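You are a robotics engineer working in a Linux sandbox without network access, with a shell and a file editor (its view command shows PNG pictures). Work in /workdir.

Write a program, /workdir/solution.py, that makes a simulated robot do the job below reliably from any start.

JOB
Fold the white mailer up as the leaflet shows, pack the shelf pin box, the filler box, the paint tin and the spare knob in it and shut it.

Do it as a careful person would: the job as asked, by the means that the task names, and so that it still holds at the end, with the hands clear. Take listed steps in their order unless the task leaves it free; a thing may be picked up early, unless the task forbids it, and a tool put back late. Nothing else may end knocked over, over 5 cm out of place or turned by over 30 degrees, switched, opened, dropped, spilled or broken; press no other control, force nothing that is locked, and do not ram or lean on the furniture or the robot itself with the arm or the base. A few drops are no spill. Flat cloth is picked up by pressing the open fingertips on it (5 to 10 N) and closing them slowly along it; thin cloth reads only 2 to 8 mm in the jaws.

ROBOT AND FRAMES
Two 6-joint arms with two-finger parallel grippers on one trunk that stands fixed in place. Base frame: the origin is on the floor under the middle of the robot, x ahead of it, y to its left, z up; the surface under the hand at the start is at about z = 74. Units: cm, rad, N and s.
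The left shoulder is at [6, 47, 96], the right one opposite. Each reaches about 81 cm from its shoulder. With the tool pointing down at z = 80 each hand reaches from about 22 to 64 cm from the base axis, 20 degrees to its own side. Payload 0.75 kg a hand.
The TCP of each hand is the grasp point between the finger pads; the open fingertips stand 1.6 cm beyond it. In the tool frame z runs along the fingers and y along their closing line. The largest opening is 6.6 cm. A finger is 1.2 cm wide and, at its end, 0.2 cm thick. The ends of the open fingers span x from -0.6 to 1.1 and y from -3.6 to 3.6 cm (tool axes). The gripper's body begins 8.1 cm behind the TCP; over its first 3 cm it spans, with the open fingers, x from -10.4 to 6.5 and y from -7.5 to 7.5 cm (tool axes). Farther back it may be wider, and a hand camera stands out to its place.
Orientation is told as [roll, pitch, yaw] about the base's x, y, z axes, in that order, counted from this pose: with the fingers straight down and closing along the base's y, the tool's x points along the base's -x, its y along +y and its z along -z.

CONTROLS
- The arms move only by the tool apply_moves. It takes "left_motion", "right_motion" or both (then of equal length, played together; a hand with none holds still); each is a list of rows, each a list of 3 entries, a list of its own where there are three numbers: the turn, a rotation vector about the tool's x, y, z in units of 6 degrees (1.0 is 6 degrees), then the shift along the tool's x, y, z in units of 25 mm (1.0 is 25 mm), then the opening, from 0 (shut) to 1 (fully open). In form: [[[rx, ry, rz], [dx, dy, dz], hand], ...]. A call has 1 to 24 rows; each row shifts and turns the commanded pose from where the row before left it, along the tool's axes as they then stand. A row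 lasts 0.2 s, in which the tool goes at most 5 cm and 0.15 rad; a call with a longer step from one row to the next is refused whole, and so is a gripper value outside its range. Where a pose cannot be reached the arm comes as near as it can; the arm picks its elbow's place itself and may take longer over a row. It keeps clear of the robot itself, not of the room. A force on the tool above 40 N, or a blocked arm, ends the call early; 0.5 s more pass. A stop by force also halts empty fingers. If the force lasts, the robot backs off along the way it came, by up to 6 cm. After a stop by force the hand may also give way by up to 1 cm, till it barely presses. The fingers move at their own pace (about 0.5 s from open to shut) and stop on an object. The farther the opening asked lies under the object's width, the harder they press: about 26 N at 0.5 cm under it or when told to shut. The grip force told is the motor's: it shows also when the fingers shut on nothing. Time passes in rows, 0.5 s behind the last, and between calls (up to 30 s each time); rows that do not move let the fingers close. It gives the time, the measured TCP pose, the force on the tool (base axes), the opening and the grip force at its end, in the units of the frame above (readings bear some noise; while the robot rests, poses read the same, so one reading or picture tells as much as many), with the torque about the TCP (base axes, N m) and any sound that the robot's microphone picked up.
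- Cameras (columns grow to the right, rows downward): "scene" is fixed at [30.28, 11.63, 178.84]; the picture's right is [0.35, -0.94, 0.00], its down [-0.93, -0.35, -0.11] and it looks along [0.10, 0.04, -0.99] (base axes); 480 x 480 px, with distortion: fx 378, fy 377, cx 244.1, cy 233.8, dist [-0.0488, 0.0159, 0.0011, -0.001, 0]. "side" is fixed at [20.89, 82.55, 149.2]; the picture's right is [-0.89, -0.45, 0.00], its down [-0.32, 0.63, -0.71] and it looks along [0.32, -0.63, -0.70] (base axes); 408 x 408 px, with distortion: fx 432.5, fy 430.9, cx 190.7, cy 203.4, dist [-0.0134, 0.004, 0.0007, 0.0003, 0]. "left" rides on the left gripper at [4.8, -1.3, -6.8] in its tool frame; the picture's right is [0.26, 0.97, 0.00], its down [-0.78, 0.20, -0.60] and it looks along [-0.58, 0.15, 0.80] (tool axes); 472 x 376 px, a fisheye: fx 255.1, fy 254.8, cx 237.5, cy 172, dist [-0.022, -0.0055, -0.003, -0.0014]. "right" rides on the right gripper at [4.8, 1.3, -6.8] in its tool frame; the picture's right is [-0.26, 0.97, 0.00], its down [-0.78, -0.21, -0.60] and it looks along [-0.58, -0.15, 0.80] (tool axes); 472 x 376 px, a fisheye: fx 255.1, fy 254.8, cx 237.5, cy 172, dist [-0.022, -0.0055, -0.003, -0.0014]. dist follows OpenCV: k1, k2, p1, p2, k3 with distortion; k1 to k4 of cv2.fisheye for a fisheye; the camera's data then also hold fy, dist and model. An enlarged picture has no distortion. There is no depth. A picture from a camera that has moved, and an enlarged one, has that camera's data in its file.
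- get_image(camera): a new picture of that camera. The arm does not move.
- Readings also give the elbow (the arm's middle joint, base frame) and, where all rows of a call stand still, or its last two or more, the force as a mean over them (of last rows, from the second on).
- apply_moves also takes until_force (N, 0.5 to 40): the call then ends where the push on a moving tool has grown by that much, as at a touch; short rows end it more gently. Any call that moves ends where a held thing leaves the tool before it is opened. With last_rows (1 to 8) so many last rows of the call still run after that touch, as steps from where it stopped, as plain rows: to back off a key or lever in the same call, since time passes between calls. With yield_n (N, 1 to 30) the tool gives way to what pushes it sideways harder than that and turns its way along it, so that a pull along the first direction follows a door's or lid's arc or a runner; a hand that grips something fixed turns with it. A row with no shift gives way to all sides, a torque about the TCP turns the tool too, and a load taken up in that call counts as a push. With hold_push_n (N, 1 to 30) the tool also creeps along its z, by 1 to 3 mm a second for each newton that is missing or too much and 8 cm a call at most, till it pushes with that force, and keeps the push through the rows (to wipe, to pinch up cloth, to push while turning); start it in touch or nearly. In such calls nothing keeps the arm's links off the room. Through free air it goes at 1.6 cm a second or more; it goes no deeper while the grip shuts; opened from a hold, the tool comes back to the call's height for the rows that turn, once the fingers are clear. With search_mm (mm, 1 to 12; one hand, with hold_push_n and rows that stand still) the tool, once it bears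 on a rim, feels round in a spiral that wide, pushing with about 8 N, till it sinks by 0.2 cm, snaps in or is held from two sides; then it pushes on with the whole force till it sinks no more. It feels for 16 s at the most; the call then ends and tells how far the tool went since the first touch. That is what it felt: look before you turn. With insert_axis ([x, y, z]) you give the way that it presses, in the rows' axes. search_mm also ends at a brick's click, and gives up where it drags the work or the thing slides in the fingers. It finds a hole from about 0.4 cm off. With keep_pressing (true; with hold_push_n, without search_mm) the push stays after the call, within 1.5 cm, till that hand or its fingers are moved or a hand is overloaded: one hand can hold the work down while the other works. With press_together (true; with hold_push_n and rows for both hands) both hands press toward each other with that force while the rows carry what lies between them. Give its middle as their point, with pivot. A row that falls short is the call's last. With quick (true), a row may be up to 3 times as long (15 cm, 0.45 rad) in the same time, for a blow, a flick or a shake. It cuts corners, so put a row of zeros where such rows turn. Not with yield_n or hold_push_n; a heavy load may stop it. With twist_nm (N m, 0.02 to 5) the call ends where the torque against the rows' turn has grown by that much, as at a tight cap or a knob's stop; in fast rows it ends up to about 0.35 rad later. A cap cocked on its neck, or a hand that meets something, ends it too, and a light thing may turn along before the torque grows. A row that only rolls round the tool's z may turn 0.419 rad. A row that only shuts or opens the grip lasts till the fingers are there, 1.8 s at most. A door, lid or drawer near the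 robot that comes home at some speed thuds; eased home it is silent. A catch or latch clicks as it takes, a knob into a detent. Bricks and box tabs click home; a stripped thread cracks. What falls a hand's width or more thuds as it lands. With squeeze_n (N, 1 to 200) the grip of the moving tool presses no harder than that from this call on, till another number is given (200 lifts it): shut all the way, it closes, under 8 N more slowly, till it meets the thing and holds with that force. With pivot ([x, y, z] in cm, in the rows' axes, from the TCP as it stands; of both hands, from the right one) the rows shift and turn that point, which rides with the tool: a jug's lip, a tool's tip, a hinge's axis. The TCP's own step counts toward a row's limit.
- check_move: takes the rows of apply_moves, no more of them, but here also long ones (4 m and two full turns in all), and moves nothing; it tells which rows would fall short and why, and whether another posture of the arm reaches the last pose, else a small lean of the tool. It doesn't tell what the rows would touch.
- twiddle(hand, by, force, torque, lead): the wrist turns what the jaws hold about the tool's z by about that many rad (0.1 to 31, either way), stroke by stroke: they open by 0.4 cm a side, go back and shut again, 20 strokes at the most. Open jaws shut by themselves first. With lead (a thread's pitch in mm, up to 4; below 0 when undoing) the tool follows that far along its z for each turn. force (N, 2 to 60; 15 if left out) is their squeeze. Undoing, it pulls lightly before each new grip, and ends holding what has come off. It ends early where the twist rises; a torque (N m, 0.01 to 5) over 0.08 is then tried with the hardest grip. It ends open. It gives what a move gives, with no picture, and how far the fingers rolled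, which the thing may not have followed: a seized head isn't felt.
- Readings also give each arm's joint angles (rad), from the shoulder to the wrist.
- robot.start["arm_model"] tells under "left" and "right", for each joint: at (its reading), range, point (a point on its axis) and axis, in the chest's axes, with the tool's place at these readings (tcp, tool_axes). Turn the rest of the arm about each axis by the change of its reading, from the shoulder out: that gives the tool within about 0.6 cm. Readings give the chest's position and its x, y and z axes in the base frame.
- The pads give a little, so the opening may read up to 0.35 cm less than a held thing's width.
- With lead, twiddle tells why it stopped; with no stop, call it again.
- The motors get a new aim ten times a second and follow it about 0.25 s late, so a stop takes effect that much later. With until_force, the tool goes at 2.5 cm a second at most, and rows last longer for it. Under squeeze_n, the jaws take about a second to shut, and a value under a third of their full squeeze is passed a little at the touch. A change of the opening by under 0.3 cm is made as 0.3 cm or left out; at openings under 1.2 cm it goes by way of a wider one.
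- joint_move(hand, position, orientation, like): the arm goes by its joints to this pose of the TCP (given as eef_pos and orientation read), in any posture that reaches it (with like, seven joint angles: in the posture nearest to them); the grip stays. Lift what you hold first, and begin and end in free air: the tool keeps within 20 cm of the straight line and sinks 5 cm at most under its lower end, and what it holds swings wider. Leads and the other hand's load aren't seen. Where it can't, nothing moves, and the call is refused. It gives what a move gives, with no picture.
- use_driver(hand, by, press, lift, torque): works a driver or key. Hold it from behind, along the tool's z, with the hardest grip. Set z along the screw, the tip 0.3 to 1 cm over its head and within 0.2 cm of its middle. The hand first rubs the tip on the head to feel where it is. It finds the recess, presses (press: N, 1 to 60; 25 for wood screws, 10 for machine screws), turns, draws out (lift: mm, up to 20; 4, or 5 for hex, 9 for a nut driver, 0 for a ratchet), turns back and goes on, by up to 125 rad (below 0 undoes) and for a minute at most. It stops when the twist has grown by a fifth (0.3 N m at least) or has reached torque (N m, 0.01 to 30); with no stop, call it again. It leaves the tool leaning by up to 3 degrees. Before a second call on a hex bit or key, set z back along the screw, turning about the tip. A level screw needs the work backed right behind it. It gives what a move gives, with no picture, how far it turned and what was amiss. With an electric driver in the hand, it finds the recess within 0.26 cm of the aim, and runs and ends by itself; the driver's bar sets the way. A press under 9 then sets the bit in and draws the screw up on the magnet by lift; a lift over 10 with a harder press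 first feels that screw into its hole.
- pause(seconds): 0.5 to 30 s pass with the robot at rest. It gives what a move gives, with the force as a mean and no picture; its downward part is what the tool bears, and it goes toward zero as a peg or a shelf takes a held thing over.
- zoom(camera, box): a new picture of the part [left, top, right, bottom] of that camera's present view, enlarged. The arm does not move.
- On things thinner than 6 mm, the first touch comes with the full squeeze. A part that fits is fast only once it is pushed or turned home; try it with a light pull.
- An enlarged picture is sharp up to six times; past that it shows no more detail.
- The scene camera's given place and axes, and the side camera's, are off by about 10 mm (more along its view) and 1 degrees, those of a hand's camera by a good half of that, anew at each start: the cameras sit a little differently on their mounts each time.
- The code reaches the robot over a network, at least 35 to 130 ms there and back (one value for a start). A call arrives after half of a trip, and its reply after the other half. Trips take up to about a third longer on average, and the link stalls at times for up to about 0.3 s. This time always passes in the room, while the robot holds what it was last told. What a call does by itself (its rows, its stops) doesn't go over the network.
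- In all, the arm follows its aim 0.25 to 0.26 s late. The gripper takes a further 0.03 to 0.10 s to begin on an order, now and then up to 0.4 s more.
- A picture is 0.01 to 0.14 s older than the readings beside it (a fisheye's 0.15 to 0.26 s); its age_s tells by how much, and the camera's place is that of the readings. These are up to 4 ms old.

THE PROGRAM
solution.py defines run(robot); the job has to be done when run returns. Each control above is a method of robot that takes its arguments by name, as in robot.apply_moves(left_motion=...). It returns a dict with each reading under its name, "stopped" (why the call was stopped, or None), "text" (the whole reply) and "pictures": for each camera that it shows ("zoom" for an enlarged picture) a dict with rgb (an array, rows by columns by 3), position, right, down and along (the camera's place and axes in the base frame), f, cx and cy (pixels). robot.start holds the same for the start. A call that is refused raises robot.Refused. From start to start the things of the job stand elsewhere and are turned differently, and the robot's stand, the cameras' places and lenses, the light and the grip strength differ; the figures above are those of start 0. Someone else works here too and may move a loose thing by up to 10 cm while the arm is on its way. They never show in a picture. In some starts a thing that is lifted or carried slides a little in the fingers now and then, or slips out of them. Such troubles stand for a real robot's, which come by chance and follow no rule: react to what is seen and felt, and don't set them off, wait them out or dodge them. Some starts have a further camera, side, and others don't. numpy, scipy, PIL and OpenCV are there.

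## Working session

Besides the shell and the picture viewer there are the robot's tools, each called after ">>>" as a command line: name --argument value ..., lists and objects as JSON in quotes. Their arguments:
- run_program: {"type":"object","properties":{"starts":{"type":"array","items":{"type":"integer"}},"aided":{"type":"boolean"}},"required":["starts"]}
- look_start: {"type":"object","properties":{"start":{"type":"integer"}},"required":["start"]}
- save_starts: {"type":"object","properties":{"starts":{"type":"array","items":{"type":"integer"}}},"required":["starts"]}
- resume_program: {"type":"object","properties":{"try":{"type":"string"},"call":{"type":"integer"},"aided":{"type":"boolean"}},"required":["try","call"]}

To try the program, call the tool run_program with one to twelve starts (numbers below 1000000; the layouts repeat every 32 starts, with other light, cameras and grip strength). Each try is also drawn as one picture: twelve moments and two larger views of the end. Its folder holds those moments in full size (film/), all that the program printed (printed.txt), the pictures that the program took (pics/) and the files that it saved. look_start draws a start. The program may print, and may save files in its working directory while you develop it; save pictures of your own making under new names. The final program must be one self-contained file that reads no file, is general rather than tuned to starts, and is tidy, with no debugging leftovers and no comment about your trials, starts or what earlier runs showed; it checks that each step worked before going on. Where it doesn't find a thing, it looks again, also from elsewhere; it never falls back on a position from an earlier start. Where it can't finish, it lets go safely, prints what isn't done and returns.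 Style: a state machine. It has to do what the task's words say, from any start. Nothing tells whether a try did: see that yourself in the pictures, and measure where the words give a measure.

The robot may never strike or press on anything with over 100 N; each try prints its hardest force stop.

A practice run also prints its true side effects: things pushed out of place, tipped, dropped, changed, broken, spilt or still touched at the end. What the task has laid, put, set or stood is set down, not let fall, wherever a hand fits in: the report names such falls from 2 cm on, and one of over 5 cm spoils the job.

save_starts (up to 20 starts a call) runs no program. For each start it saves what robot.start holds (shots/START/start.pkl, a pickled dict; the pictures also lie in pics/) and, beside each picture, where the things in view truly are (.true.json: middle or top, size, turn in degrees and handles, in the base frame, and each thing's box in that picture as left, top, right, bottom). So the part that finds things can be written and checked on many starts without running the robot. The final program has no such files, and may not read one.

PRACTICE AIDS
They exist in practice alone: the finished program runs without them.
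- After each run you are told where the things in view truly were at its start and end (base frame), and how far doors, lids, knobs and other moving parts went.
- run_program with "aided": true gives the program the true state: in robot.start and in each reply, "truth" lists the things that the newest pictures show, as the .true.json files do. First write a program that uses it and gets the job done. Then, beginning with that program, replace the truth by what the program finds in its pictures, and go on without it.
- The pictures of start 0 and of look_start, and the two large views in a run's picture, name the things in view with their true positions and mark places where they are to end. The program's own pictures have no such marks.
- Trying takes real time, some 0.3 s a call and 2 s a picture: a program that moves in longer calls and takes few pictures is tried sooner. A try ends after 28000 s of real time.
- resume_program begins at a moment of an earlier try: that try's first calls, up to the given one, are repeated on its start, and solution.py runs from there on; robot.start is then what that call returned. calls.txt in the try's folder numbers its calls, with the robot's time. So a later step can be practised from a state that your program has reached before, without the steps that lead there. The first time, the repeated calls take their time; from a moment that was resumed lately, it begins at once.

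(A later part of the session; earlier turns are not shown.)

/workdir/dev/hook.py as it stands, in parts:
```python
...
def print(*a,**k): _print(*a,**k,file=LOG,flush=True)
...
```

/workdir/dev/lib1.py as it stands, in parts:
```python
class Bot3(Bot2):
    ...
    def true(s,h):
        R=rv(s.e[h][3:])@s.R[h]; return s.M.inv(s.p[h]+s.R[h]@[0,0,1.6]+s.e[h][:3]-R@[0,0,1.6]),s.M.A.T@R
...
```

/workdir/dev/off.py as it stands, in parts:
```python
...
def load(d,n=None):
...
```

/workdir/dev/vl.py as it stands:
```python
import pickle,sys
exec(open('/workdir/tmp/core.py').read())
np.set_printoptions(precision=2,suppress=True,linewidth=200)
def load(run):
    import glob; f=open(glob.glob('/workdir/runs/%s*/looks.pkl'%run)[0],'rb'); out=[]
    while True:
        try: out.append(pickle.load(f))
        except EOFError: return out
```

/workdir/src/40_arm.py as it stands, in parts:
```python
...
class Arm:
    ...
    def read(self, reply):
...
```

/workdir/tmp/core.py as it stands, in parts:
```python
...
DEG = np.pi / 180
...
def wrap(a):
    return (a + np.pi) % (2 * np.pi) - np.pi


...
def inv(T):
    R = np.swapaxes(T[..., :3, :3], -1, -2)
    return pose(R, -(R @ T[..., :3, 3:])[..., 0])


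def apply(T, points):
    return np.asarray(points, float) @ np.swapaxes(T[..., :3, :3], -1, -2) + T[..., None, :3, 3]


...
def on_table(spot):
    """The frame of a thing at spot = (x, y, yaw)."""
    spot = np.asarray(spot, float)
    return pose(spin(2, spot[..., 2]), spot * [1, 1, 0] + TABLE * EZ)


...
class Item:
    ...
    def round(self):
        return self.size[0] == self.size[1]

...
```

```bash
cd /workdir && cat dev/hook.py; cat dev/lg.sh; for s in 6 7 9 16; do echo == $s; grep -n "^STATE shut_lid" runs/064_start$s/log.txt | head -1; done
```

```text
# ======== dev hook
import pickle, os
np.set_printoptions(precision=2,suppress=True,linewidth=200)
TN={'front':'front wall','back':'back wall','lid':'lid','tuck':'tuck flap'}
for s_,w_ in(('L','left'),('R','right')):
    TN.update({'front ear '+s_:w_+' front ear','back ear '+s_:w_+' back ear','wing '+s_:w_+' lid wing','outer '+s_:w_+' outer wall','top '+s_:w_+' wall top','inner '+s_:w_+' inner wall'})
SN={k:''.join(w[0] for w in k.split()) if ' ' in k else k[0].upper() for k in TN}
_print=print; LOG=open('log.txt','w')
BASE_=globals().get('BASE',0)
def print(*a,**k): _print(*a,**k,file=LOG,flush=True)
OPT=dict(truth=False,looks=False,snap=True,say=True)
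class Spy:
    def __init__(s,r):
        s.r=r; s.start=r.start; s.Refused=r.Refused; s.truth={}; s.fresh=set(); s.t=0; s.n=0; s.fake=getattr(r,'fake',0) is True; s.take(r.start)
        if 'left_eef_pos' not in s.start: s.start=s.pause(seconds=.5)
    def take(s,r):
        s.t=r.get('time',s.t)
        if 'right_torque' in r: s.last=r
        if r.get('truth'): s.fresh={t['name'] for t in r['truth']}
        for t in r.get('truth',[]): s.truth[t['name']]=t
        for w in r.get('text','').splitlines() if 'left_torque' in r and not s.fake else ():
            if w.strip() and not re.match(r'time:|left_|right_|chest|heard|.*joints allow|stops so far|.*\.png',w): print('  TEXT',s.n,w[:260])
        if OPT.get('calls') and 'left_torque' in r: print('  call',s.n,r['time'],r['left_joint angles'],r['left_wrist_force'])
        for w in re.findall(r'(?im)^.*(?:sound|click|heard|thud).*$',r.get('text','')): print('  SOUND',s.n,w[:150])
        return r
    def __getattr__(s,k):
        def f(**a): s.n+=1; return s.take(getattr(s.r,k)(**a))
        return f
    def angles(s): return {k:s.truth['white mailer '+v]['now'] for k,v in TN.items() if 'white mailer '+v in s.truth}
    def spot(s): t=s.truth['white mailer']; return np.array([*t['centre'][:2],t['yaw']*DEG])
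    def say(s):
        if 'white mailer' not in s.truth: return ''
        t=s.truth['white mailer']
        return 'TRUE %s %.0f%s '%(t['centre'],t['yaw'],' tilt %d'%t['tilt'] if t['tilt'] else '')+' '.join('%s=%.0f%s'%(SN[k],v,'' if 'white mailer '+TN[k] in s.fresh else '?') for k,v in s.angles().items() if abs(v)>1.5 and not(JOB and k in JOB[0].box.locked and 78<v<102))
IMS=[]
def keep(im,tag=''):
    im=cv2.resize(np.ascontiguousarray(im[...,::-1]),(300,int(300*im.shape[0]/im.shape[1])),interpolation=cv2.INTER_AREA); im=np.vstack([im,np.zeros((300-im.shape[0],300,3),np.uint8)])
    cv2.putText(im,'%d %s'%(len(IMS),tag),(3,14),0,.5,(0,0,255),1); IMS.append(im); k=(len(IMS)-1)//16; L=IMS[16*k:]
    cv2.imwrite('m%s.png'%(k or ''),np.vstack([np.hstack((L+[L[0]*0]*3)[i:i+4]) for i in range(0,len(L),4)]))
def drawn(P,f):
    im=P['rgb'].copy()
    for u,g in zip(f['pixels'],f['good']) if f else (): cv2.circle(im,tuple(int(v+.5) for v in u),1,(0,200,0) if g>.2 else (255,0,0),-1)
    return im
_fit,_look=Tracker.search,Tracker.look
def fit_(s,arm,P):
    s.was=s.frame; f=_fit(s,arm,P); s.last=(P,f); a=f['fitter'] if f else EdgeFit(P,*s.prior(arm,s.hand(arm))); s.args=dict(picture=P,camera=a.camera,pivot=a.pivot,angles=dict(a.angles),spread=a.spread); return f
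DUMP=open('looks.pkl','wb')
def look_(s,arm):
    r=arm.robot
    if r.fake: s.slide=np.zeros(3); s.outcomes=[]; s.doubt=dict.fromkeys(s.doubt,1); s.angles={k:(r.r.pried if v==12 else v) for k,v in s.angles.items()}; return True
    ok=_look(s,arm); P,f=s.last
    T={k:v for k,v in r.angles().items() if 'white mailer '+TN[k] in r.fresh}
    if OPT['looks'] or not ok or any(abs(s.angles[k]-v)>8 and s.doubt[k]<3 and k not in s.locked for k,v in T.items()): keep(drawn(P,f),'look %d'%r.n)
    if OPT['say'] or not ok: print('  look%d%s %s %.2f/%d est %s %.0f'%(r.n,arm.side[0],'' if ok else 'FAIL',f['share'] if f else 0,f['good'].sum() if f else 0,s.x[:2].round(1),wrap(s.x[2])/DEG),' '.join('%s=%.0f~%.0f'%(SN[k],v,s.doubt[k]) for k,v in s.angles.items() if k not in s.locked and (abs(v-T.get(k,v))>3 if T else abs(v)>1.5)),r.say())
    rec=dict(s.args,truth=T,n=r.n,side=arm.side,frame=s.was,spot=r.spot() if 'white mailer' in r.fresh else None)
    pickle.dump(rec,DUMP); DUMP.flush(); save()
    return ok
Tracker.search,Tracker.look=fit_,look_
def rt(j,tag,side='right'):
    r=j.robot; a=j.arms[side]; a.read({**r.last,'text':''}); T=j.box.hand(a)
    print('  ',tag,side[0],'at',T[:3,3].round(2),'tilt %.1f'%(T[2,1]/DEG),'cmd',(wrap(a.q-inverse(side,a.command,a.wrist))/DEG).round(1),'F',a.force.round(),'M',j.box.frame[:3,:3].T@r.last[side+'_torque'])
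def note(s,tag,cam='side',half=60,arm=None,at=(0,0,3),snap=True):
    r=s.robot; arm=arm or s.left
    if r.fake: return
    if OPT['snap'] and snap:
        P=r.start['pictures'].get(cam) if 'pictures' in r.start else None
        P=s.cams.get(cam) or s.cams['scene']; cam=cam if cam in s.cams else 'scene'
        u,v=np.clip(project(P,camera_pose(P),(arm.pose()[:3,3]*.6+apply(s.box.frame,[at])[0]*.4)[None])[0],half,P['rgb'].shape[0]-half)
        keep(r.zoom(camera=cam,box=[int(x) for x in(u-half,v-half,u+half,v+half)])['pictures']['zoom']['rgb'],tag)
    else: r.get_image(camera=arm.side)
    print('  %s@%d gap %.2f Fz %.0f'%(tag,r.n,arm.gap,arm.force[2]),r.say()); save()
Hands.note=note
_drag=Hands.drag
def drag_(s,handle,back,cell,start):
    print('drag by',handle.name,'to',SPOTS[cell]/[1,1,DEG]); _drag(s,handle,back,cell,start)
Hands.drag=drag_
_spot=Packer.spot_items; NP=[0]
def spot_(s,arm,items,near):
    r=s.robot
    if r.fake:
        for it in items:
            if it.frame is None: t=r.truth[it.name]; it.frame=shift(z=.4)@on_table([*t['centre'][:2],t['yaw']*DEG])
        return items
    P=arm.picture(); arm.picture=lambda:P; out=_spot(s,arm,items,near); del arm.picture; im=P['rgb'].copy(); txt=''
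    pickle.dump(dict(picture=P,camera=arm.pose()@arm.mount,mount=arm.mount,near=near,n=r.n,truth={k:r.truth[k] for k in r.fresh}),open('items.pkl','ab'))
    for it in items:
        t=r.truth.get(it.name)
        if it in out:
            cv2.polylines(im,[cv2.convexHull(project(P,arm.pose()@arm.mount,apply(it.frame,it.outline())).astype(np.int32))],True,(255,255,0),1)
            txt+=' | %s e%.2f %s%s'%(it.name.split()[-2],it.error,(it.frame[:3,3]-([*t['centre'][:2],t['foot_top_z'][0]] if t else 0)).round(1),' LYING'*(it.size!=it.sizes[0]))
        else: txt+=' | %s NONE'%it.name
    keep(im,'items %d'%r.n); print('  items%d%s'%(r.n,arm.side[0]),txt); save(); return out
Packer.spot_items=spot_
JOB=[]; SAVED=open('states.pkl','wb'); ROOMS=[]
def save():
    if not JOB or JOB[0].room is None: return
    j=JOB[0]; drop=lambda o,*k:{a:b for a,b in o.__dict__.items() if a not in k}
    if j.room is not None and not(ROOMS and ROOMS[-1] is j.room): ROOMS.append(j.room); pickle.dump(('room',j.room.__dict__),SAVED)
    pickle.dump((j.robot.n,dict(j=drop(j,'robot','arms','left','right','box','room','cams','items','carried','upset'),items=[drop(i,'colours') for i in j.items],box=drop(j.box,'arms','last','args'),arms={k:drop(a,'robot','picture','sample','partner') for k,a in j.arms.items()},
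        cams={k:{**c,'rgb':np.zeros(c['rgb'].shape[:2]+(0,))} for k,c in j.cams.items()},truth=j.robot.truth)),SAVED); SAVED.flush()
def begin(robot,cls):
    r=Spy(robot)
    if r.fake: Item.fits=Knob.fits=lambda s,g:True
    j=cls(r); j.cams={}; JOB.append(j)
    if 'STATE' in globals():
        import zlib,base64; room,S=pickle.loads(zlib.decompress(base64.b64decode(STATE)))
        j.__dict__.update(S['j']); j.box.__dict__.update(S['box']); j.cams=S['cams']; r.truth=S['truth']; j.room=Room.__new__(Room); j.room.__dict__.update(room)
        for i,d in zip(j.items,S.get('items',[])): i.__dict__.update({k:v for k,v in d.items() if k!='slot'})
        for k,a in j.arms.items():
            a.__dict__.update(S['arms'][k]); a.sample=a.picture()
            if r.fake: r.r.p[k]=apply(a.command,[-TIP])[0]; r.r.R[k]=a.command[:3,:3]; r.r.st[k+'_joint angles']=list(np.insert(a.q,2,0))
        print('restored',r.say()); return j
    j.cams={c:p for c,p in r.start['pictures'].items() if c in('side','scene')}
    return j
import time,traceback
_step=Job.step; LIMIT=dict(troubles=int(os.environ.get('TROUBLES',8)),stop=None)
def step_(s):
    print('STATE',s.state,'t=%.0f n=%d cpu=%.0f wall=%.0f'%(s.robot.t,s.robot.n,time.process_time(),time.time()-T0)); save()
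    if s.state==LIMIT['stop']: raise SystemExit
    _step(s)
    if s.upset:
        print('   at',' < '.join('%s'%f.name for f in traceback.extract_tb(s.upset.__traceback__)[::-1][:7]),type(s.upset).__name__); s.note('trouble'); save(); LIMIT['troubles']-=1
        if LIMIT['troubles']<0: raise GiveUp('dev limit')
Job.step=step_; T0=time.time()
_reach=Hands.reach
def reach_(s,arm,stroke): print(' stroke',getattr(stroke,'name',''),{SN[k]:round(v) for k,v in stroke.rest.items()},'w%d m%.2f'%(stroke.wrist,s.margin(arm,stroke,s.box.frame))); _reach(s,arm,stroke)
Hands.reach=reach_
_survey=Hands.survey
def survey_(j,*a):
    r=j.robot
    if not r.fake: print(' survey'); return _survey(j,*a)
    if j.room is None:
        P=j.cams['scene']; v=TopView(P,camera_pose(P)); flat=dict.fromkeys(NAMES[1:],0.); t=r.r.home; sp=v.find(v.white,faces(flat),t,6,t[2]+np.arange(-5,6,5)*DEG)[0]
        j.room=Room(TopView(P,shift(*(t-sp)[:2])@camera_pose(P)),t,flat); j.box.x[:3]=r.spot()
    j.park(j.right); j.overview(j.left)
Hands.survey=survey_
# usage: lg.sh RUN START [from-line] [n]
cat /workdir/runs/$1_start$2/log.txt | tail -n +${3:-1} | head -${4:-70} | sed -E 's/est \[[^]]*\] -?[0-9]+//; s/, 74\.[0-9]\]/]/; s/ [A-Za-z]+=-?[0-9]+\?//g; s/  */ /g; s/TRUE/|/; s/ cpu=.*//' | cut -c1-170
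== 6
257:STATE shut_lid t=1394 n=736 cpu=149 wall=3084
== 7
237:STATE shut_lid t=1180 n=679 cpu=132 wall=2641
== 9
279:STATE shut_lid t=1569 n=815 cpu=226 wall=3538
== 16
313:STATE shut_lid t=1745 n=902 cpu=324 wall=3962
```

```bash
cd /workdir && for s in 6 9 16 2; do echo == $s; n=$(grep -n "^STATE shut_lid" runs/064_start$s/log.txt | head -1 | cut -d: -f1); tail -n +$n runs/064_start$s/log.txt | cut -c1-260 | head -32; done
```

```text
== 6
STATE shut_lid t=1394 n=736 cpu=149 wall=3084
 stroke  {'L': 48, 'T': 58} w1 m0.49
  look740l  0.71/59 est [42.4 20.1] 151  TRUE [42.1, 19.5, 74.1] 150 T=60 wL=90 wR=92
  shut 2/63@742 gap 6.58 Fz 1 TRUE [42.1, 19.5, 74.1] 150 L=3 T=70 wL=90 wR=92
  shut 18/114@745 gap 4.17 Fz 2 TRUE [42.0, 19.7, 74.1] 149 L=16 T=114 wL=90 wR=92
  TEXT 746 stopped in row 4 (left hand): the held thing left the tool; the commanded pose is now the measured one
  shut 56/124@749 gap 3.53 Fz 6 TRUE [42.0, 19.8, 74.1] 150 L=59 T=124 wL=90 wR=92
  shut 75/124@752 gap 3.64 Fz 14 TRUE [41.7, 19.4, 74.2] 149 L=74 T=120 wL=90 wR=92
  shut 75/100@755 gap 5.11 Fz -3 TRUE [41.8, 19.4, 74.1] 149 L=79 T=99 wL=90 wR=92
  TEXT 757 stopped in row 2 (left hand): the force on the tool passed its limit at 50 N (the readings are from after the stop); the commanded pose is now the measured one
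Trouble while shutting the lid: stopped in row 2 (left hand): the force on the tool passed its limit at 50 N (the readings are from after the stop); the commanded pose is now the measured one
   at play < follow < settle < shut < shut_lid < step Trouble
  trouble@758 gap 6.61 Fz 2 TRUE [42.0, 19.5, 74.1] 149 L=79 T=99 wL=90 wR=92
STATE shut_lid t=1425 n=758 cpu=151 wall=3177
  look764l  0.80/179 est [42.1 20.1] 151 T=92~2 TRUE [41.9, 19.6, 74.1] 149 L=79 T=99 wL=90 wR=92
  look767l  0.80/192 est [42.1 20.1] 151 L=82~3 T=92~2 TRUE [41.9, 19.6, 74.1] 149 L=79 T=99 wL=90 wR=92
  look770l  0.72/172 est [42.1 19.9] 151 T=92~2 TRUE [41.9, 19.6, 74.1] 149 L=79 T=99 wL=90 wR=92
 stroke  {'L': 48, 'T': 58} w1 m0.56
  look773l  0.64/101 est [42.1 20. ] 150 T=91~1 TRUE [41.9, 19.6, 74.1] 149 L=79 T=99 wL=90 wR=92
  shut 78/93@775 gap 5.11 Fz -4 TRUE [41.8, 19.5, 74.1] 150 L=79 T=99 wL=90 wR=92
  shut 48/103@777 gap 4.79 Fz -1 TRUE [41.8, 19.5, 74.1] 150 L=79 T=99 wL=90 wR=92
  shut 56/124@779 gap 3.60 Fz 2 TRUE [41.8, 19.5, 74.1] 150 L=79 T=99 wL=90 wR=92
  TEXT 781 stopped in row 2 (left hand): the force on the tool passed its limit at 46 N (the readings are from after the stop); the commanded pose is now the measured one
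Trouble while shutting the lid: stopped in row 2 (left hand): the force on the tool passed its limit at 46 N (the readings are from after the stop); the commanded pose is now the measured one
   at play < follow < settle < shut < shut_lid < step Trouble
  trouble@782 gap 3.53 Fz 3 TRUE [42.3, 19.2, 74.1] 150 L=79 T=99 wL=90 wR=92
STATE shut_lid t=1467 n=782 cpu=166 wall=3265
  look788l  0.51/61 est [42.1 27. ] 165 L=75~3 T=88~30 TRUE [40.9, 28.4, 75.5] 159 tilt 9 L=71 T=72 wL=90 wR=92
  look791l FAIL 0.12/19 est [42.1 27. ] 165 L=75~3 T=88~30 TRUE [48.9, 30.3, 74.1] 57 L=39 T=72 wL=90 wR=91
  look794l FAIL 0.08/10 est [42.1 27. ] 165 L=75~3 T=88~30 TRUE [48.9, 30.3, 74.1] 57 L=39 T=72 wL=90 wR=91
  look797l FAIL 0.36/47 est [42.1 27. ] 165 L=75~3 T=88~30 TRUE [48.9, 30.3, 74.1] 57 L=39 T=72 wL=90 wR=91
 survey
== 9
STATE shut_lid t=1569 n=815 cpu=226 wall=3538
 stroke  {'L': 48, 'T': 58} w1 m0.36
  look819l  0.74/70 est [47.3 12. ] -50  TRUE [46.8, 11.7, 74.1] -49 T=61 wL=91 wR=93
  shut -1/65@822 gap 6.44 Fz -1 TRUE [46.8, 11.7, 74.1] -49 L=2 T=68 wL=91 wR=93
  shut 18/114@825 gap 4.03 Fz 3 TRUE [46.7, 11.7, 74.1] -49 L=16 T=113 wL=91 wR=93
  TEXT 826 stopped in row 5 (left hand): the held thing left the tool; the commanded pose is now the measured one
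  shut 56/124@829 gap 3.56 Fz 5 TRUE [46.7, 11.9, 74.1] -50 L=60 T=118 wL=91 wR=93
  shut 75/124@831 gap 3.53 Fz 6 TRUE [46.9, 12.4, 74.1] -50 L=80 T=113 wL=91 wR=93
  shut 75/100@834 gap 5.08 Fz -3 TRUE [47.0, 12.4, 74.1] -50 L=80 T=98 wL=91 wR=93
  shut 90/90@837 gap 6.60 Fz 30 TRUE [47.3, 11.8, 74.1] -51 L=80 T=98 wL=91 wR=93
  TEXT 838 stopped in row 4 (left hand): the force on the tool passed its limit at 40 N (the readings are from after the stop); the commanded pose is now the measured one
Trouble while shutting the lid: stopped in row 4 (left hand): the force on the tool passed its limit at 40 N (the readings are from after the stop); the commanded pose is now the measured one
   at play < follow < shut < shut_lid < step Trouble
  trouble@839 gap 6.60 Fz 4 TRUE [47.4, 11.8, 74.1] -51 L=80 T=98 wL=91 wR=93
STATE shut_lid t=1602 n=839 cpu=228 wall=3632
  look845l  0.64/115 est [47.8 12.4] -51 L=91~2 T=88~18 TRUE [47.2, 11.9, 74.1] -51 L=80 T=98 wL=91 wR=93
  look848l  0.66/152 est [47.8 12.3] -50 L=92~2 T=84~2 TRUE [47.2, 11.9, 74.1] -51 L=80 T=98 wL=91 wR=93?
The mailer is folded, packed and shut.
  end@850 gap 6.60 Fz 2 TRUE [47.2, 11.9, 74.1] -51 L=80 T=98? wL=91 wR=93?
END t=1632 cpu=244 wall=3694
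== 16
STATE shut_lid t=1745 n=902 cpu=324 wall=3962
 stroke  {'L': 48, 'T': 58} w1 m0.39
  look906l  0.56/51 est [47.6 12.1] 149  TRUE [46.9, 12.2, 74.1] 149 T=59 wL=93 wR=94
  shut -1/63@909 gap 6.61 Fz -1 TRUE [46.9, 12.2, 74.1] 149 L=2 T=62 wL=93 wR=94
  shut 18/114@912 gap 4.17 Fz 3 TRUE [46.8, 12.3, 74.1] 149 L=14 T=110 wL=93 wR=94
  shut 56/124@915 gap 3.72 Fz 4 TRUE [46.4, 12.4, 74.1] 149 L=60 T=118 wL=93 wR=94
  shut 75/124@918 gap 3.70 Fz 3 TRUE [46.2, 11.5, 74.1] 148 L=77 T=107 wL=93 wR=94
  shut 75/100@921 gap 5.12 Fz -4 TRUE [46.2, 11.4, 74.1] 148 L=76 T=100 wL=93 wR=94
  shut 90/90@924 gap 6.58 Fz 26 TRUE [46.5, 11.3, 74.1] 148 L=80 T=98 wL=93 wR=94
  TEXT 925 stopped in row 4 (left hand): the force on the tool passed its limit at 46 N (the readings are from after the stop); the commanded pose is now the measured one
Trouble while shutting the lid: stopped in row 4 (left hand): the force on the tool passed its limit at 46 N (the readings are from after the stop); the commanded pose is now the measured one
   at play < follow < shut < shut_lid < step Trouble
  trouble@926 gap 6.58 Fz 2 TRUE [46.5, 11.3, 74.1] 148 L=80 T=98 wL=93 wR=94
STATE shut_lid t=1777 n=926 cpu=325 wall=4054
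  look932l  0.84/127 est [47.1 11.2] 149 T=88~18 TRUE [46.3, 11.4, 74.1] 148 L=80 T=98 wL=93? wR=94
  look935l  0.81/158 est [47.  11.2] 149 T=91~1 TRUE [46.3, 11.4, 74.1] 148 L=80 T=98 wL=93 wR=94
 stroke  {'L': 48, 'T': 58} w1 m0.43
  look938l  0.71/96 est [46.9 11.1] 147 T=91~1 TRUE [46.3, 11.4, 74.1] 148 L=80 T=98 wL=93 wR=94
  shut 76/92@940 gap 5.10 Fz -5 TRUE [46.2, 11.2, 74.1] 149 L=80 T=98 wL=93 wR=94
  shut 48/107@942 gap 4.51 Fz -1 TRUE [46.1, 11.0, 74.1] 149 L=74 T=101 wL=93 wR=94
  shut 56/124@944 gap 3.58 Fz 5 TRUE [46.1, 11.0, 74.1] 149 L=75 T=101 wL=93 wR=94
  shut 75/124@947 gap 3.30 Fz 32 TRUE [46.9, 10.5, 74.1] 149 L=80 T=98 wL=93 wR=94
  shut 75/100@950 gap 5.07 Fz 9 TRUE [47.0, 10.8, 75.8] 149 tilt 18 L=79 T=99 wL=93 wR=94
  TEXT 952 stopped in row 2 (left hand): the force on the tool passed its limit at 48 N (the readings are from after the stop); the commanded pose is now the measured one
Trouble while shutting the lid: stopped in row 2 (left hand): the force on the tool passed its limit at 48 N (the readings are from after the stop); the commanded pose is now the measured one
   at play < follow < settle < shut < shut_lid < step Trouble
  trouble@953 gap 6.58 Fz 3 TRUE [47.0, 11.1, 75.1] 148 tilt 10 L=79 T=99 wL=93 wR=94
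STATE shut_lid t=1820 n=953 cpu=341 wall=4154
  look959l  0.67/141 est [47.4 11.5] 147 L=86~3 T=88~3 TRUE [47.0, 11.7, 74.1] 147 L=79 T=99 wL=93 wR=94
  look962l  0.58/140 est [47.4 11.4] 146 L=87~2 T=87~2 TRUE [47.0, 11.7, 74.1] 147 L=79 T=99 wL=93 wR=94
The mailer is folded, packed and shut.
  end@964 gap 6.61 Fz 2 TRUE [47.0, 11.7, 74.1] 147 L=79 T=99 wL=93? wR=94
== 2
STATE shut_lid t=1506 n=813 cpu=246 wall=3395
 stroke  {'L': 48, 'T': 58} w1 m0.34
  look817l  0.55/46 est [45.9 16.3] 139  TRUE [46.0, 16.1, 74.1] 139 T=61 wL=97 wR=94
  shut -1/64@819 gap 6.59 Fz 4 TRUE [46.0, 16.1, 74.1] 139 L=2 T=65 wL=97 wR=94
  shut 18/114@822 gap 4.14 Fz 1 TRUE [46.0, 16.1, 74.1] 139 L=19 T=106 wL=97 wR=94
  shut 56/124@825 gap 3.67 Fz 3 TRUE [45.9, 16.2, 74.1] 139 L=60 T=110 wL=97 wR=94
  shut 75/124@827 gap 3.67 Fz 4 TRUE [45.7, 15.9, 74.1] 140 L=78 T=102 wL=97 wR=94
  shut 75/100@830 gap 5.08 Fz -3 TRUE [45.6, 15.9, 74.1] 140 L=79 T=99 wL=97 wR=94
  shut 90/90@832 gap 6.59 Fz 4 TRUE [45.6, 15.9, 74.1] 140 L=91 T=89 wL=97 wR=94
  pressed@834 gap 6.59 Fz 20 TRUE [45.6, 15.9, 74.1] 140 L=91 T=88 wL=97 wR=94
  look838l  0.74/141 est [45.1 16.1] 140  TRUE [45.3, 16.0, 74.1] 140 L=91 T=88 wL=97? wR=94
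STATE shut_lid t=1539 n=838 cpu=252 wall=3480
The mailer is folded, packed and shut.
  end@840 gap 6.59 Fz 3 TRUE [45.3, 16.0, 74.1] 140 L=91 T=88 wL=97? wR=94
END t=1545 cpu=252 wall=3487
```

```bash
cd /workdir && cat src/75_pack.py; cat dev/off.py | head -40
```

```text
# ---------------------------------------------------------------- the things to pack

GROUND = TABLE + .3    # about where things stand: on the table, in the tray or in the mailer
WOOD = np.array([1.15, .97, .72])    # the table's colour in white light
COMPASS = np.c_[np.cos(np.arange(24) * 15 * DEG), np.sin(np.arange(24) * 15 * DEG)]


def tints(picture, camera, clear, bare):
    """How warm, how green and how bright each pixel is, gauged by the wood at the bare points of the table."""
    rgb = cv2.GaussianBlur(picture['rgb'].astype(np.float32), (0, 0), 1.2)
    pixels = 6 * np.unique(np.round(project(picture, camera, bare[np.linalg.norm(bare - camera[:3, 3], axis=1) < 55]) / 6), axis=0)
    wood = np.vstack([sample(rgb, pixels)[sample(clear, pixels) > .99], 200 * WOOD]) + 1
    wood = wood[wood[:, 0] > .6 * np.percentile(wood[:, 0], 80)]
    rgb = np.log(rgb / np.median(wood[np.argsort(wood[:, 2] / wood[:, 0])[:len(wood) * 3 // 4 + 1]], 0) * WOOD + .03)
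    return rgb[..., 0] - rgb[..., 2], rgb[..., 1] - rgb[..., ::2].mean(2), rgb.mean(2)


class Item:
    """A thing to pack. Its frame lies under its middle, with x along it; sizes lists the ways in which it can lie."""

    def __init__(self, name, sizes, slot, colours, level):
        self.name, self.sizes, self.colours, self.level = name, sizes, colours, level
        self.slot = pose(spin(2, np.pi / 2), (*slot, 2 * HALF))
        self.size, self.frame, self.packed = sizes[0], None, False
        self.last, self.missed = None, []    # where it was seen last, and where a close look did not show it

    @property
    def round(self):
        return self.size[0] == self.size[1]

    def misses(self, point):
        return sum(np.linalg.norm(point[:2] - place) < 3 for place in self.missed)

    def opening(self, grip):
        return min(OPEN, self.size[int(abs(grip[1, 1]) > .5)] + 2.3)

    def fits(self, gap):
        return gap < OPEN - .3 and any(abs(gap - width) < .7 for width in self.size[:2])

    def outline(self, size=None):
        length, width, height = size or self.size
        ring = COMPASS if length == width else COMPASS / abs(COMPASS).max(1, keepdims=True)
        return np.vstack([np.insert(ring * [length / 2, width / 2], 2, z, 1) for z in (0, height)])

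    def turns(self):
        """The turns about the upright that leave its shape as it is."""
        return pose(spin(2, np.arange(0, 360, 20 if self.round else 180) * DEG))

    def grips(self):
        """The hand's possible poses in the thing's frame."""
        turns = [spin(2, turn * DEG) @ spin(0, aside * DEG) @ spin(1, lean * DEG) @ DOWN
                 for turn in range(0, 360, 20 if self.round else 180)
                 for aside in ((0,) if self.round else (-7, 0, 7)) for lean in range(-40, 41, 5)]
        return [pose(R, max(1, self.size[2] - 1.2) * EZ + .4 * R[:, 2]) for R in turns]

    def blobs(self, tint, clear):
        """The pixels of each patch that has this thing's colour."""
        for mask in self.colours(*tint):
            mask = cv2.morphologyEx((mask * clear).astype(np.uint8), cv2.MORPH_CLOSE, disc(3))
            cv2.drawContours(mask, [c for c in cv2.findContours(mask, cv2.RETR_LIST, cv2.CHAIN_APPROX_NONE)[0] if len(c) < 100], -1, 1, 3)
            count, labels, stats, _ = cv2.connectedComponentsWithStats(opened(mask, 9).astype(np.uint8))
            for k in range(1, count):
                if 120 < stats[k, 4] < 15000 and self.level[0] < np.median(tint[2][labels == k]) < self.level[1]:
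                    yield np.argwhere(labels == k)[:, ::-1]

    def find(self, picture, camera, clear, tint, near):
        """Fits the thing's silhouette to each such patch and takes the best and nearest fit, if there is a good one."""
        table, fits = project(picture, camera, GRID).reshape(-1, 2), []
        for blob in self.blobs(tint, clear):
            start = GRID.reshape(-1, 3)[np.linalg.norm(table - blob.mean(0), axis=1).argmin()]
            extent, scale = (blob @ COMPASS.T).max(0), np.linalg.norm(start - camera[:3, 3]) / picture['f']
            if not .3 < len(blob) * scale ** 2 / (self.sizes[0][0] * self.sizes[0][1]) < 2.2:
                continue
            for size, yaw in itertools.product(self.sizes, (0, .8, 1.6, 2.4)):
                def frame(z):
                    return pose(spin(2, yaw + z[2]), (start[0] + z[0], start[1] + z[1], GROUND + z[3]))

                def misfit(z):
                    pixels = project(picture, camera, apply(frame(z), self.outline(size)))
                    return np.r_[((pixels @ COMPASS.T).max(0) + z[4] - extent) * scale, 1.5 * z[3], .3 * z[4]]
                fit = least_squares(misfit, np.zeros(5), max_nfev=15)
                odd = (.12 * (size != self.sizes[0]) + .006 * np.linalg.norm(start[:2] - near[:2])
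                       + .05 * self.misses(start))
                fits.append((np.sqrt(fit.cost / 12) + odd, size, frame(fit.x)))
        error, size, frame = min(fits, key=lambda fit: fit[0], default=(np.inf, None, None))
        if error < .4:
            self.size, self.frame, self.last, self.error = size, frame, frame[:3, 3], error
        return error < .4


class Knob(Item):
    """Stands on its wide head, with its narrow foot up."""

    def outline(self, size=None):
        points = super().outline(size)
        if (size or self.size) == self.sizes[0]:
            points = np.where(points[:, 2:] > 0, points * [.57, .57, 1], points + .55 * EZ)
        return points

    def fits(self, gap):
        return .7 < gap < 3.5


def make_items():
    def plain(warm, green, level):
        return (warm > np.where(level > -.3, -.22, -.14)) & (abs(green) < .12) & ((warm < .32) | (level < -1.5))

    def banded(*tint):
        mask = opened(plain(*tint), 5).astype(np.uint8)
        return [plain(*tint), cv2.morphologyEx(mask, cv2.MORPH_CLOSE, disc(13))]

    return [Item('paint tin', [(3.5, 3.5, 2.2), (3.5, 2.2, 3.5)], (-.6, -1.3), banded, (-.9, 9)),
            Knob('spare knob', [(3, 3, 2.2), (2.8, 2.2, 2.7)], (-.6, 2.4), lambda *c: [plain(*c), plain(*c) & (c[2] < -1.3)], (-9, -.75)),
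            Item('filler box', [(7.2, 2.4, 1.8), (7.2, 1.8, 2.4)], (-4.2, .4), lambda warm, green, _: [warm - 4 * green > .6], (-9, 9)),
            Item('shelf pin box', [(5.2, 3.6, 2), (5.2, 2, 3.6)], (3.6, .5), lambda _, green, __: [green > .17], (-9, 9))]


def lean_of(grip):
    return tuple(grip[2, :2].round(2))


def pick_poses(frames, grip):
    """Where the hand looks from, where it grips and how far it lifts."""
    at = frames @ grip
    return np.stack([at @ shift(z=-6.5), at, shift(z=7) @ at], -3)


class Packer(Folder):

    def __init__(self, robot):
        super().__init__(robot)
        self.items = make_items()
        self.carried = None    # the hand's side, the thing and where it was gripped

    def place_strokes(self, item, side):
        """The ways in which a hand can lower the thing into its slot."""
        others = [apply(other.slot, other.outline()) for other in self.items if other.packed]
        strokes, gap = [], item.size[1] + .5
        for grip in item.grips():
            T = shift(z=.2) @ item.slot @ grip
            stroke = Stroke([shift(0, -5, 10) @ T, shift(z=7.5) @ T, T], gap, self.box.angles, ('floor',), grip=grip)
            stroke.ease = min([stroke.clearance(side) - .3] + [finger_distance(apply(inv(T), p), gap).min() + .5 for p in others])
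            if stroke.ease > 0:
                strokes.append(stroke)
        return strokes

    def clutter(self, item):
        """Points on everything around the thing."""
        rim = along_lines([np.vstack([TRAY, TRAY[:1]])[:, :2] * .97], 1)[0] + 1.25 * EZ
        return np.vstack([apply(on_table(self.room.tray), rim), self.room.tall[self.room.tall[:, 1] < 30], apply(self.box.frame, card(self.box.angles)[::3])]
                         + [apply(other.frame, other.outline()[::2]) for other in self.items if other is not item and other.frame is not None])

    def pick_ease(self, arm, item, frames, grip, clutter):
        """How easily the arm takes the thing so from each of the frames, in each of its turns (negative: not at all)."""
        poses = pick_poses(frames[..., None, :, :] @ item.turns(), grip)
        ease = np.minimum(reach_margin(arm.side, poses, 1) - .03, .25) * 4
        if (ease > 0).any():
            near = apply(inv(poses[ease > 0, 1]), clutter)
            room = np.minimum(finger_distance(near, item.opening(grip)), body_distance(arm.side, near) - 1).min(-1)
            over = arm_distance(arm.side, inverse(arm.side, poses[ease > 0, :2]), clutter[clutter[:, 2] > TABLE + 5]).min(-1)
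            ease[ease > 0] = np.min([ease[ease > 0], room, (over - 1) / 2], 0)
        return ease

    def best_pick(self, arm, item, frame, grip, clutter):
        """The best of those for one frame, and the frame turned to suit."""
        ease = self.pick_ease(arm, item, frame, grip, clutter)
        return ease.max(), frame @ item.turns()[ease.argmax()]

    def place_options(self, arm, item):
        """For each lean of the grip, the arm's easiest way to lower the thing into its slot, and how easy it is."""
        frame = self.box.frame
        options = [(min(4 * (self.margin(arm, stroke, frame) - .03), .3 + stroke.ease), stroke) for stroke in self.place_strokes(item, arm.side)]
        options = sorted([option for option in options if option[0] > 0 and self.is_free(arm, option[1], frame)], key=lambda option: option[0])
        return list({lean_of(stroke.grip): (ease, stroke) for ease, stroke in options}.values())

    def best_transfer(self, arm, item, options, clutter):
        """The arm's easiest way to pack the thing: its ease, its stroke and the frame to pick from."""
        ways = [(min(ease, pick_ease), stroke, turned) for ease, stroke in options
                for pick_ease, turned in [self.best_pick(arm, item, item.frame, stroke.grip, clutter)]]
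        return max(ways, key=lambda way: way[0] + .3 * way[1].ease * (way[0] > 0), default=(-1, None, None))

    def best_relay(self, giver, item, options, clutter):
        """How this arm can set the thing down for the other to pack: the frame to pick from, the grip and that place."""
        for turn in (0, np.pi / 2)[:1 + (item.size[0] < OPEN - 1)]:
            grips = pose(spin(2, turn)) @ list({lean_of(grip): grip for grip in item.grips() if abs(grip[1, 1]) > .999}.values())
            picks = [(ease, frame, grip) for grip in grips for ease, frame in [self.best_pick(giver, item, item.frame, grip, clutter)] if ease > 0]
            if picks and options:
                break
        else:
            return None
        spots = np.meshgrid(np.arange(self.room.front + 6, 52, 2), np.arange(-16, 21, 2), np.arange(0, 1 if item.round else 180, 30) * DEG)
        places = shift(z=GROUND - TABLE) @ on_table(np.stack(spots, -1).reshape(-1, 3))
        beside = abs(apply(inv(places), clutter[clutter[:, 2] < TABLE + 5])[..., :2]) - np.divide(item.size[:2], 2)
        places = places[np.maximum(*columns(beside)).min(1) > 1.3]
        eases = np.max([np.minimum(ease, self.pick_ease(giver.partner, item, places, stroke.grip, clutter).max(1))
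                        for ease, stroke in options], 0)
        places, eases = places[eases > .1], eases[eases > .1]
        if not len(places):
            return None
        eases = np.array([np.minimum(np.minimum(eases, ease), self.pick_ease(giver, item, places, grip, clutter).max(1)) for ease, _, grip in picks])
        i, k = np.unravel_index((eases + .5 * (eases > 0) * [[abs(grip[2, 2])] for _, _, grip in picks]).argmax(), eases.shape)
        _, frame, grip = picks[i]
        return (frame, grip, self.best_pick(giver, item, places[k], grip, clutter)[1]) if eases[i, k] > 0 else None

    def spot_items(self, arm, items, near):
        """Takes a picture with this hand; gives those of the things that it shows."""
        picture = arm.picture()
        view = picture, arm.pose() @ arm.mount, clear_of_fingers(picture, arm.mount)
        tint = tints(*view, GRID[(self.room.free > 3) & (abs(GRID[..., 0] - self.room.front - 21) < 18)])
        return [item for item in items if item.find(*view, tint, near)]

    def seek(self, item):
        """Looks for a thing where it was last, in the tray, and all round; one that is nowhere else fell into the mailer."""
        tray = self.room.tray[:2]
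        last = tray if item.last is None else item.last[:2]
        for place in [last, tray, *(last + 11 * COMPASS[::4]), self.box.spot[:2], *(last + 24 * COMPASS[2::4])]:
            arm = self.right if place[1] < 6 else self.left
            poses = self.vantages(arm, np.r_[place, TABLE], 29, 34)[0]
            if len(poses):
                self.make_room(arm)
                self.travel(arm, min(poses[:25], key=lambda T: (T @ arm.mount)[2, :3] @ SIGHT), OPEN, 1)
                if item in self.spot_items(arm, [other for other in self.items if other.frame is None and not other.packed], place):
                    return
        item.packed = item.last is not None and self.over_mailer(item.last, 2)
        if not item.packed:
            item.missed = []
            raise Trouble('the %s is not in sight' % item.name)

    def take(self, arm, item, frame, grip):
        """Looks at the thing from close by and picks it up; False if it has to be planned for anew."""
        self.make_room(arm)
        for _ in range(4):
            self.travel(arm, pick_poses(frame, grip)[0], OPEN, 1)
            if not self.spot_items(arm, [item], frame[:, 3]):
                item.missed.append(frame[:2, 3])
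                if item.misses(frame[:, 3]) > 2:    # it has been seen here again and again from farther off
                    break
                item.frame = None
                return False
            aimed_at, frame = frame, min(item.frame @ item.turns(), key=lambda F: np.linalg.norm(F[:3, 0] - frame[:3, 0]))
            if np.linalg.norm(gap_between(aimed_at, frame) * [1, 1, 1, 5, 5, 5]) < 1.5:
                break
            if reach_margin(arm.side, pick_poses(frame, grip), 1) < 0:
                return False
        _, at, lifted = pick_poses(frame, grip)
        for T in (at @ shift(z=-2.5), at):
            arm.line(T, item.opening(grip), speed=1.2)
            arm.settle()
        arm.jaws(0, 10, 7)
        item.frame = None
        if not item.fits(arm.gap):
            raise Trouble('the %s is not between the fingers' % item.name)
        arm.gripping, item.offset = True, shift(*(inv(at) @ arm.pose())[:3, 3] * [1, 0, 1])
        self.carried = arm.side, item, at
        self.note('taken', arm=arm, snap=False)
        arm.line(lifted)
        return True

    def put_down(self, arm, item, poses):
        """Goes down through the poses and lets go, making sure first that the thing is still held."""
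        for T, speed in zip(poses[-2:], (2, 1)):
            arm.line(T @ item.offset, speed=speed)
            if not item.fits(arm.gap):
                raise Trouble('the %s has slipped out' % item.name)
            arm.settle()
        arm.gripping, self.carried = False, None
        arm.jaws(arm.gap + .8)
        self.note('put', arm=arm)
        arm.line(shift(z=8) @ arm.aimed_pose())

    def put_back(self):
        """After trouble on the way: sets a thing that is still held down where it came from, or notes where it fell."""
        side, item, at = self.carried
        arm = self.arms[side]
        arm.wait(1)
        item.last, item.missed = arm.pose()[:3, 3], []
        if item.fits(arm.gap):
            arm.resync()
            arm.gripping, item.last = True, at[:3, 3]
            self.travel(arm, shift(z=7) @ at, 0, 1)
            self.put_down(arm, item, [shift(z=7) @ at, at])
        self.carried = None

    def over_mailer(self, point, margin=0.):
        return within(PANELS['floor'].outline, apply(inv(self.box.frame), [point])[:, :2], -margin)[0]

    def pack(self, item):
        """Takes the thing a step nearer to its slot: finds it, packs it, hands it over or brings the mailer to suit."""
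        if item.frame is None:
            return self.seek(item)
        clutter = self.clutter(item)
        options = {arm: self.place_options(arm, item) for arm in self.arms.values()}
        (ease, stroke, frame), arm = max([(self.best_transfer(arm, item, options[arm], clutter), arm) for arm in options],
                                         key=lambda way: way[0][0])
        if ease > 0:
            if self.take(arm, item, frame, stroke.grip):
                self.travel(arm, self.box.frame @ stroke.poses[0], 0, 1)
                self.box.disturb(.4, 1.5)
                if not self.box.look(arm):
                    self.box.disturb(3, 8)
                    self.overview(arm)
                    self.travel(arm, self.box.frame @ stroke.poses[0], 0, 1)
                self.put_down(arm, item, self.box.frame @ stroke.poses)
                item.packed = True
            return
        if self.over_mailer(item.frame[:3, 3]):
            item.slot, item.frame, item.packed = inv(self.box.frame) @ item.frame, None, True
            return
        for arm in (self.right, self.left):
            way = self.best_relay(arm, item, options[arm.partner], clutter)
            if way:
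                frame, grip, place = way
                if self.take(arm, item, frame, grip):
                    poses = pick_poses(place, grip)[:0:-1]
                    self.travel(arm, poses[0], 0, 1)
                    self.put_down(arm, item, poses)
                    item.frame = place
                return
        strokes = self.place_strokes(item, 'left')
        self.make_room(self.left)
        worth = self.worth(strokes, self.free_spots()) * (SPOTS[..., 1] > min(self.box.spot[1] + 9, 36))
        self.bring(np.where(worth > .1, 60 * (.35 - worth), np.inf), lambda cell: any(self.possible(strokes, SPOT_FRAMES[cell], .1, .7)))
exec(open('/workdir/dev/vl.py').read())
import json,os,time
FORMED={'front':89,'back':89,**{k+' '+n:v for n in 'LR' for k,v in(('outer',90),('top',88),('inner',92),('front ear',90),('back ear',90))}}
def job(n,cls,angles={}):
    st=pickle.load(open(f'/workdir/shots/{n}/start.pkl','rb')); T={t['name']:t for t in json.load(open(f'/workdir/shots/{n}/pics/000_scene.true.json'))['things']}
    r=type('R',(),dict(start=st))(); j=cls(r); P=st['pictures']['scene']; M=T['white mailer']; j.box.x[:3]=[*M['centre'][:2],M['yaw']*DEG]
    j.room=Room(TopView(P,camera_pose(P)),j.box.spot,j.box.angles); j.box.expect(angles,1); j.items=make_items()
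    for it in j.items: t=T[it.name]; it.frame=shift(z=.4)@on_table([*t['centre'][:2],t['yaw']*DEG])
    if 'shallow blue tray' in T: t=T['shallow blue tray']; j.room.tray=np.array([*t['centre'][:2],t['yaw']*DEG])
    return j
def load(d,n=None):
    import glob
    f=open((glob.glob('/workdir/runs/%s*'%d) if isinstance(d,str) else ['/workdir/tmp/d%d'%d])[0]+'/states.pkl','rb')
    while True:
        try: k,v=pickle.load(f)
        except EOFError: break
        if k=='room': room=v
        else:
            S=v
            if k==n: break
    j=Job(type('R',(),dict(start=pickle.load(open('/workdir/shots/0/start.pkl','rb'))))()); j.__dict__.update(S['j']); j.box.__dict__.update(S['box']); j.room=Room.__new__(Room); j.room.__dict__.update(room); j.truth=S['truth']
    for i,d in zip(j.items,S['items']): i.__dict__.update(d)
    for k,a in j.arms.items(): a.__dict__.update(S['arms'][k]); a.sample=j.robot.start['pictures'][k]
    print('spot',j.box.spot/[1,1,DEG],'front',j.room.front,'tray',j.room.tray[:2],'leaflet',j.room.tall[:,:2].min(0),j.room.tall[:,1].max(),{''.join(w[0] for w in k.split()):round(v) for k,v in j.box.angles.items() if abs(v)>1 and k not in j.box.locked}); return j
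def show(tag,w):
    print(tag,(w>.1).sum(),' '.join('%d:%d'%(y,c) for y,c in zip(range(-180,180,10),(w>.1).sum((0,1))) if c), *((SPOTS[w>.1].min(0)[:2],SPOTS[w>.1].max(0)[:2]) if (w>.1).any() else ''))
```

```bash
cd /workdir && cat > dev/it.py <<'E'
exec(open('/workdir/dev/off.py').read())
import sys,io,contextlib
for a in sys.argv[1:]:
    run,s=a.split('_')
    with contextlib.redirect_stdout(io.StringIO()): j=load('%s_start%s/'%(run,s))
    T=j.truth; m=T['white mailer']; F=inv(on_table([*m['centre'][:2],m['yaw']*DEG]))
    print(a,'L=%.0f'%T['white mailer lid']['now'],' | '.join('%s %s y%.0f t%.0f z%s'%(it.name.split()[-2],apply(F,[T[it.name]['centre']])[0][:2].round(1),wrap((T[it.name]['yaw']-m['yaw'])*DEG)/DEG,T[it.name].get('tilt',0),np.round(np.array(T[it.name]['foot_top_z'])-74,1)) for it in j.items))
E
sed -i "s#glob.glob('/workdir/runs/%s\*'%d)#glob.glob('/workdir/runs/%s'%d+'*'*(d[-1]!='/'))#" dev/off.py; OMP_NUM_THREADS=1 python dev/it.py 064_2 064_4 064_12 064_13 064_15 064_6 064_7 064_9 064_16 063_14; python dev/it.py 2>/dev/null; python - <<'E'
import json
T=json.load(open('/workdir/shots/0/pics/000_scene.true.json'))
for t in T['things']:
    if not t['name'].startswith('white mailer '): print(t)
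print({k:v for k,v in T.items() if k!='things'})
E
```

```text
064_2 L=91 paint [-1.5 -1.3] y45 t0 z[0.3 2.5] | spare [0.  2.6] y-70 t0 z[0.3 2.5] | filler [-4.3  1.4] y-94 t0 z[0.3 2.1] | pin [3.9 0.2] y87 t0 z[0.3 2.3]
064_4 L=91 paint [-0.6 -2.6] y19 t0 z[0.3 2.5] | spare [-0.3  2.9] y-78 t0 z[0.3 2.5] | filler [-4.2  0.9] y-91 t0 z[0.3 2.1] | pin [3.4 0.8] y87 t0 z[0.3 2.3]
064_12 L=91 paint [-0.5 -3. ] y-29 t0 z[0.3 2.5] | spare [-0.8  2.4] y-37 t0 z[0.3 2.5] | filler [-4.8  1.1] y92 t0 z[0.3 2.1] | pin [3.3 0.4] y88 t0 z[0.3 2.3]
064_13 L=91 paint [ 0.8 -2.6] y126 t0 z[0.3 2.5] | spare [-0.8  3.3] y146 t0 z[0.3 2.5] | filler [-4.3  1.6] y-86 t0 z[0.3 2.1] | pin [4.1 1.2] y89 t0 z[0.3 2.3]
064_15 L=91 paint [-2.2 -0.5] y116 t0 z[0.3 2.5] | spare [-0.5  2.9] y115 t0 z[0.3 2.5] | filler [-5.4  1.4] y81 t0 z[0.3 2.1] | pin [3.5 0.5] y86 t0 z[0.3 2.3]
064_6 L=39 paint [-1.9 -3.5] y101 t0 z[0.3 2.5] | spare [-1.1  0.2] y168 t0 z[0.3 2.5] | filler [-5.1  1.1] y-94 t0 z[0.3 2.1] | pin [3.  0.7] y66 t0 z[0.3 2.3]
064_7 L=54 paint [ 0.5 -3.5] y60 t0 z[0.3 2.5] | spare [-2.3 -1.7] y104 t0 z[0.3 2.5] | filler [-5.5  0.1] y-89 t0 z[0.3 2.1] | pin [ 4.3 -0.2] y91 t0 z[0.3 2.3]
064_9 L=80 paint [-0.1 -3.5] y-13 t0 z[0.3 2.5] | spare [-0.7  2.3] y148 t0 z[0.3 2.5] | filler [-4.5  1.2] y-92 t0 z[0.3 2.1] | pin [ 3.4 -0.1] y-90 t0 z[0.3 2.3]
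064_16 L=79 paint [ 0.5 -3.6] y146 t0 z[0.3 2.5] | spare [-2.5 -2.6] y-82 t0 z[0.3 2.5] | filler [-5.   0.8] y-94 t0 z[0.3 2.1] | pin [3.5 0.7] y79 t0 z[0.3 2.3]
063_14 L=91 paint [-1.9 -1.4] y-65 t0 z[0.3 2.5] | spare [-0.5  2.4] y-68 t0 z[0.3 2.5] | filler [-4.9  1.2] y88 t0 z[0.3 2.1] | pin [3.9 0.6] y91 t0 z[0.3 2.3]
{'name': 'white mailer', 'centre': [49.4, 24.3, 74.1], 'size': [17.6, 10.8, 0.3], 'yaw': 16.0, 'tilt': 0, 'foot_top_z': [74.0, 74.3], 'box': [208, 162, 251, 224]}
{'name': 'shelf pin box', 'centre': [41.0, -12.2, 75.4], 'size': [5.2, 3.6, 2.0], 'yaw': 175.0, 'tilt': 0, 'foot_top_z': [74.4, 76.4], 'box': [331, 254, 352, 277]}
{'name': 'filler box', 'centre': [33.5, -10.2, 75.3], 'size': [7.2, 2.4, 1.8], 'yaw': -102.0, 'tilt': 0, 'foot_top_z': [74.4, 76.2], 'box': [312, 278, 340, 297]}
{'name': 'paint tin', 'centre': [42.5, -2.8, 75.5], 'size': [3.5, 3.5, 2.2], 'yaw': 171.0, 'tilt': 0, 'foot_top_z': [74.4, 76.6], 'box': [305, 241, 319, 255]}
{'name': 'spare knob', 'centre': [35.2, -1.1, 75.5], 'size': [3.0, 3.0, 2.2], 'yaw': 171.0, 'tilt': 0, 'foot_top_z': [74.4, 76.6], 'box': [292, 266, 303, 277]}
{'time_s': 0.0}
```

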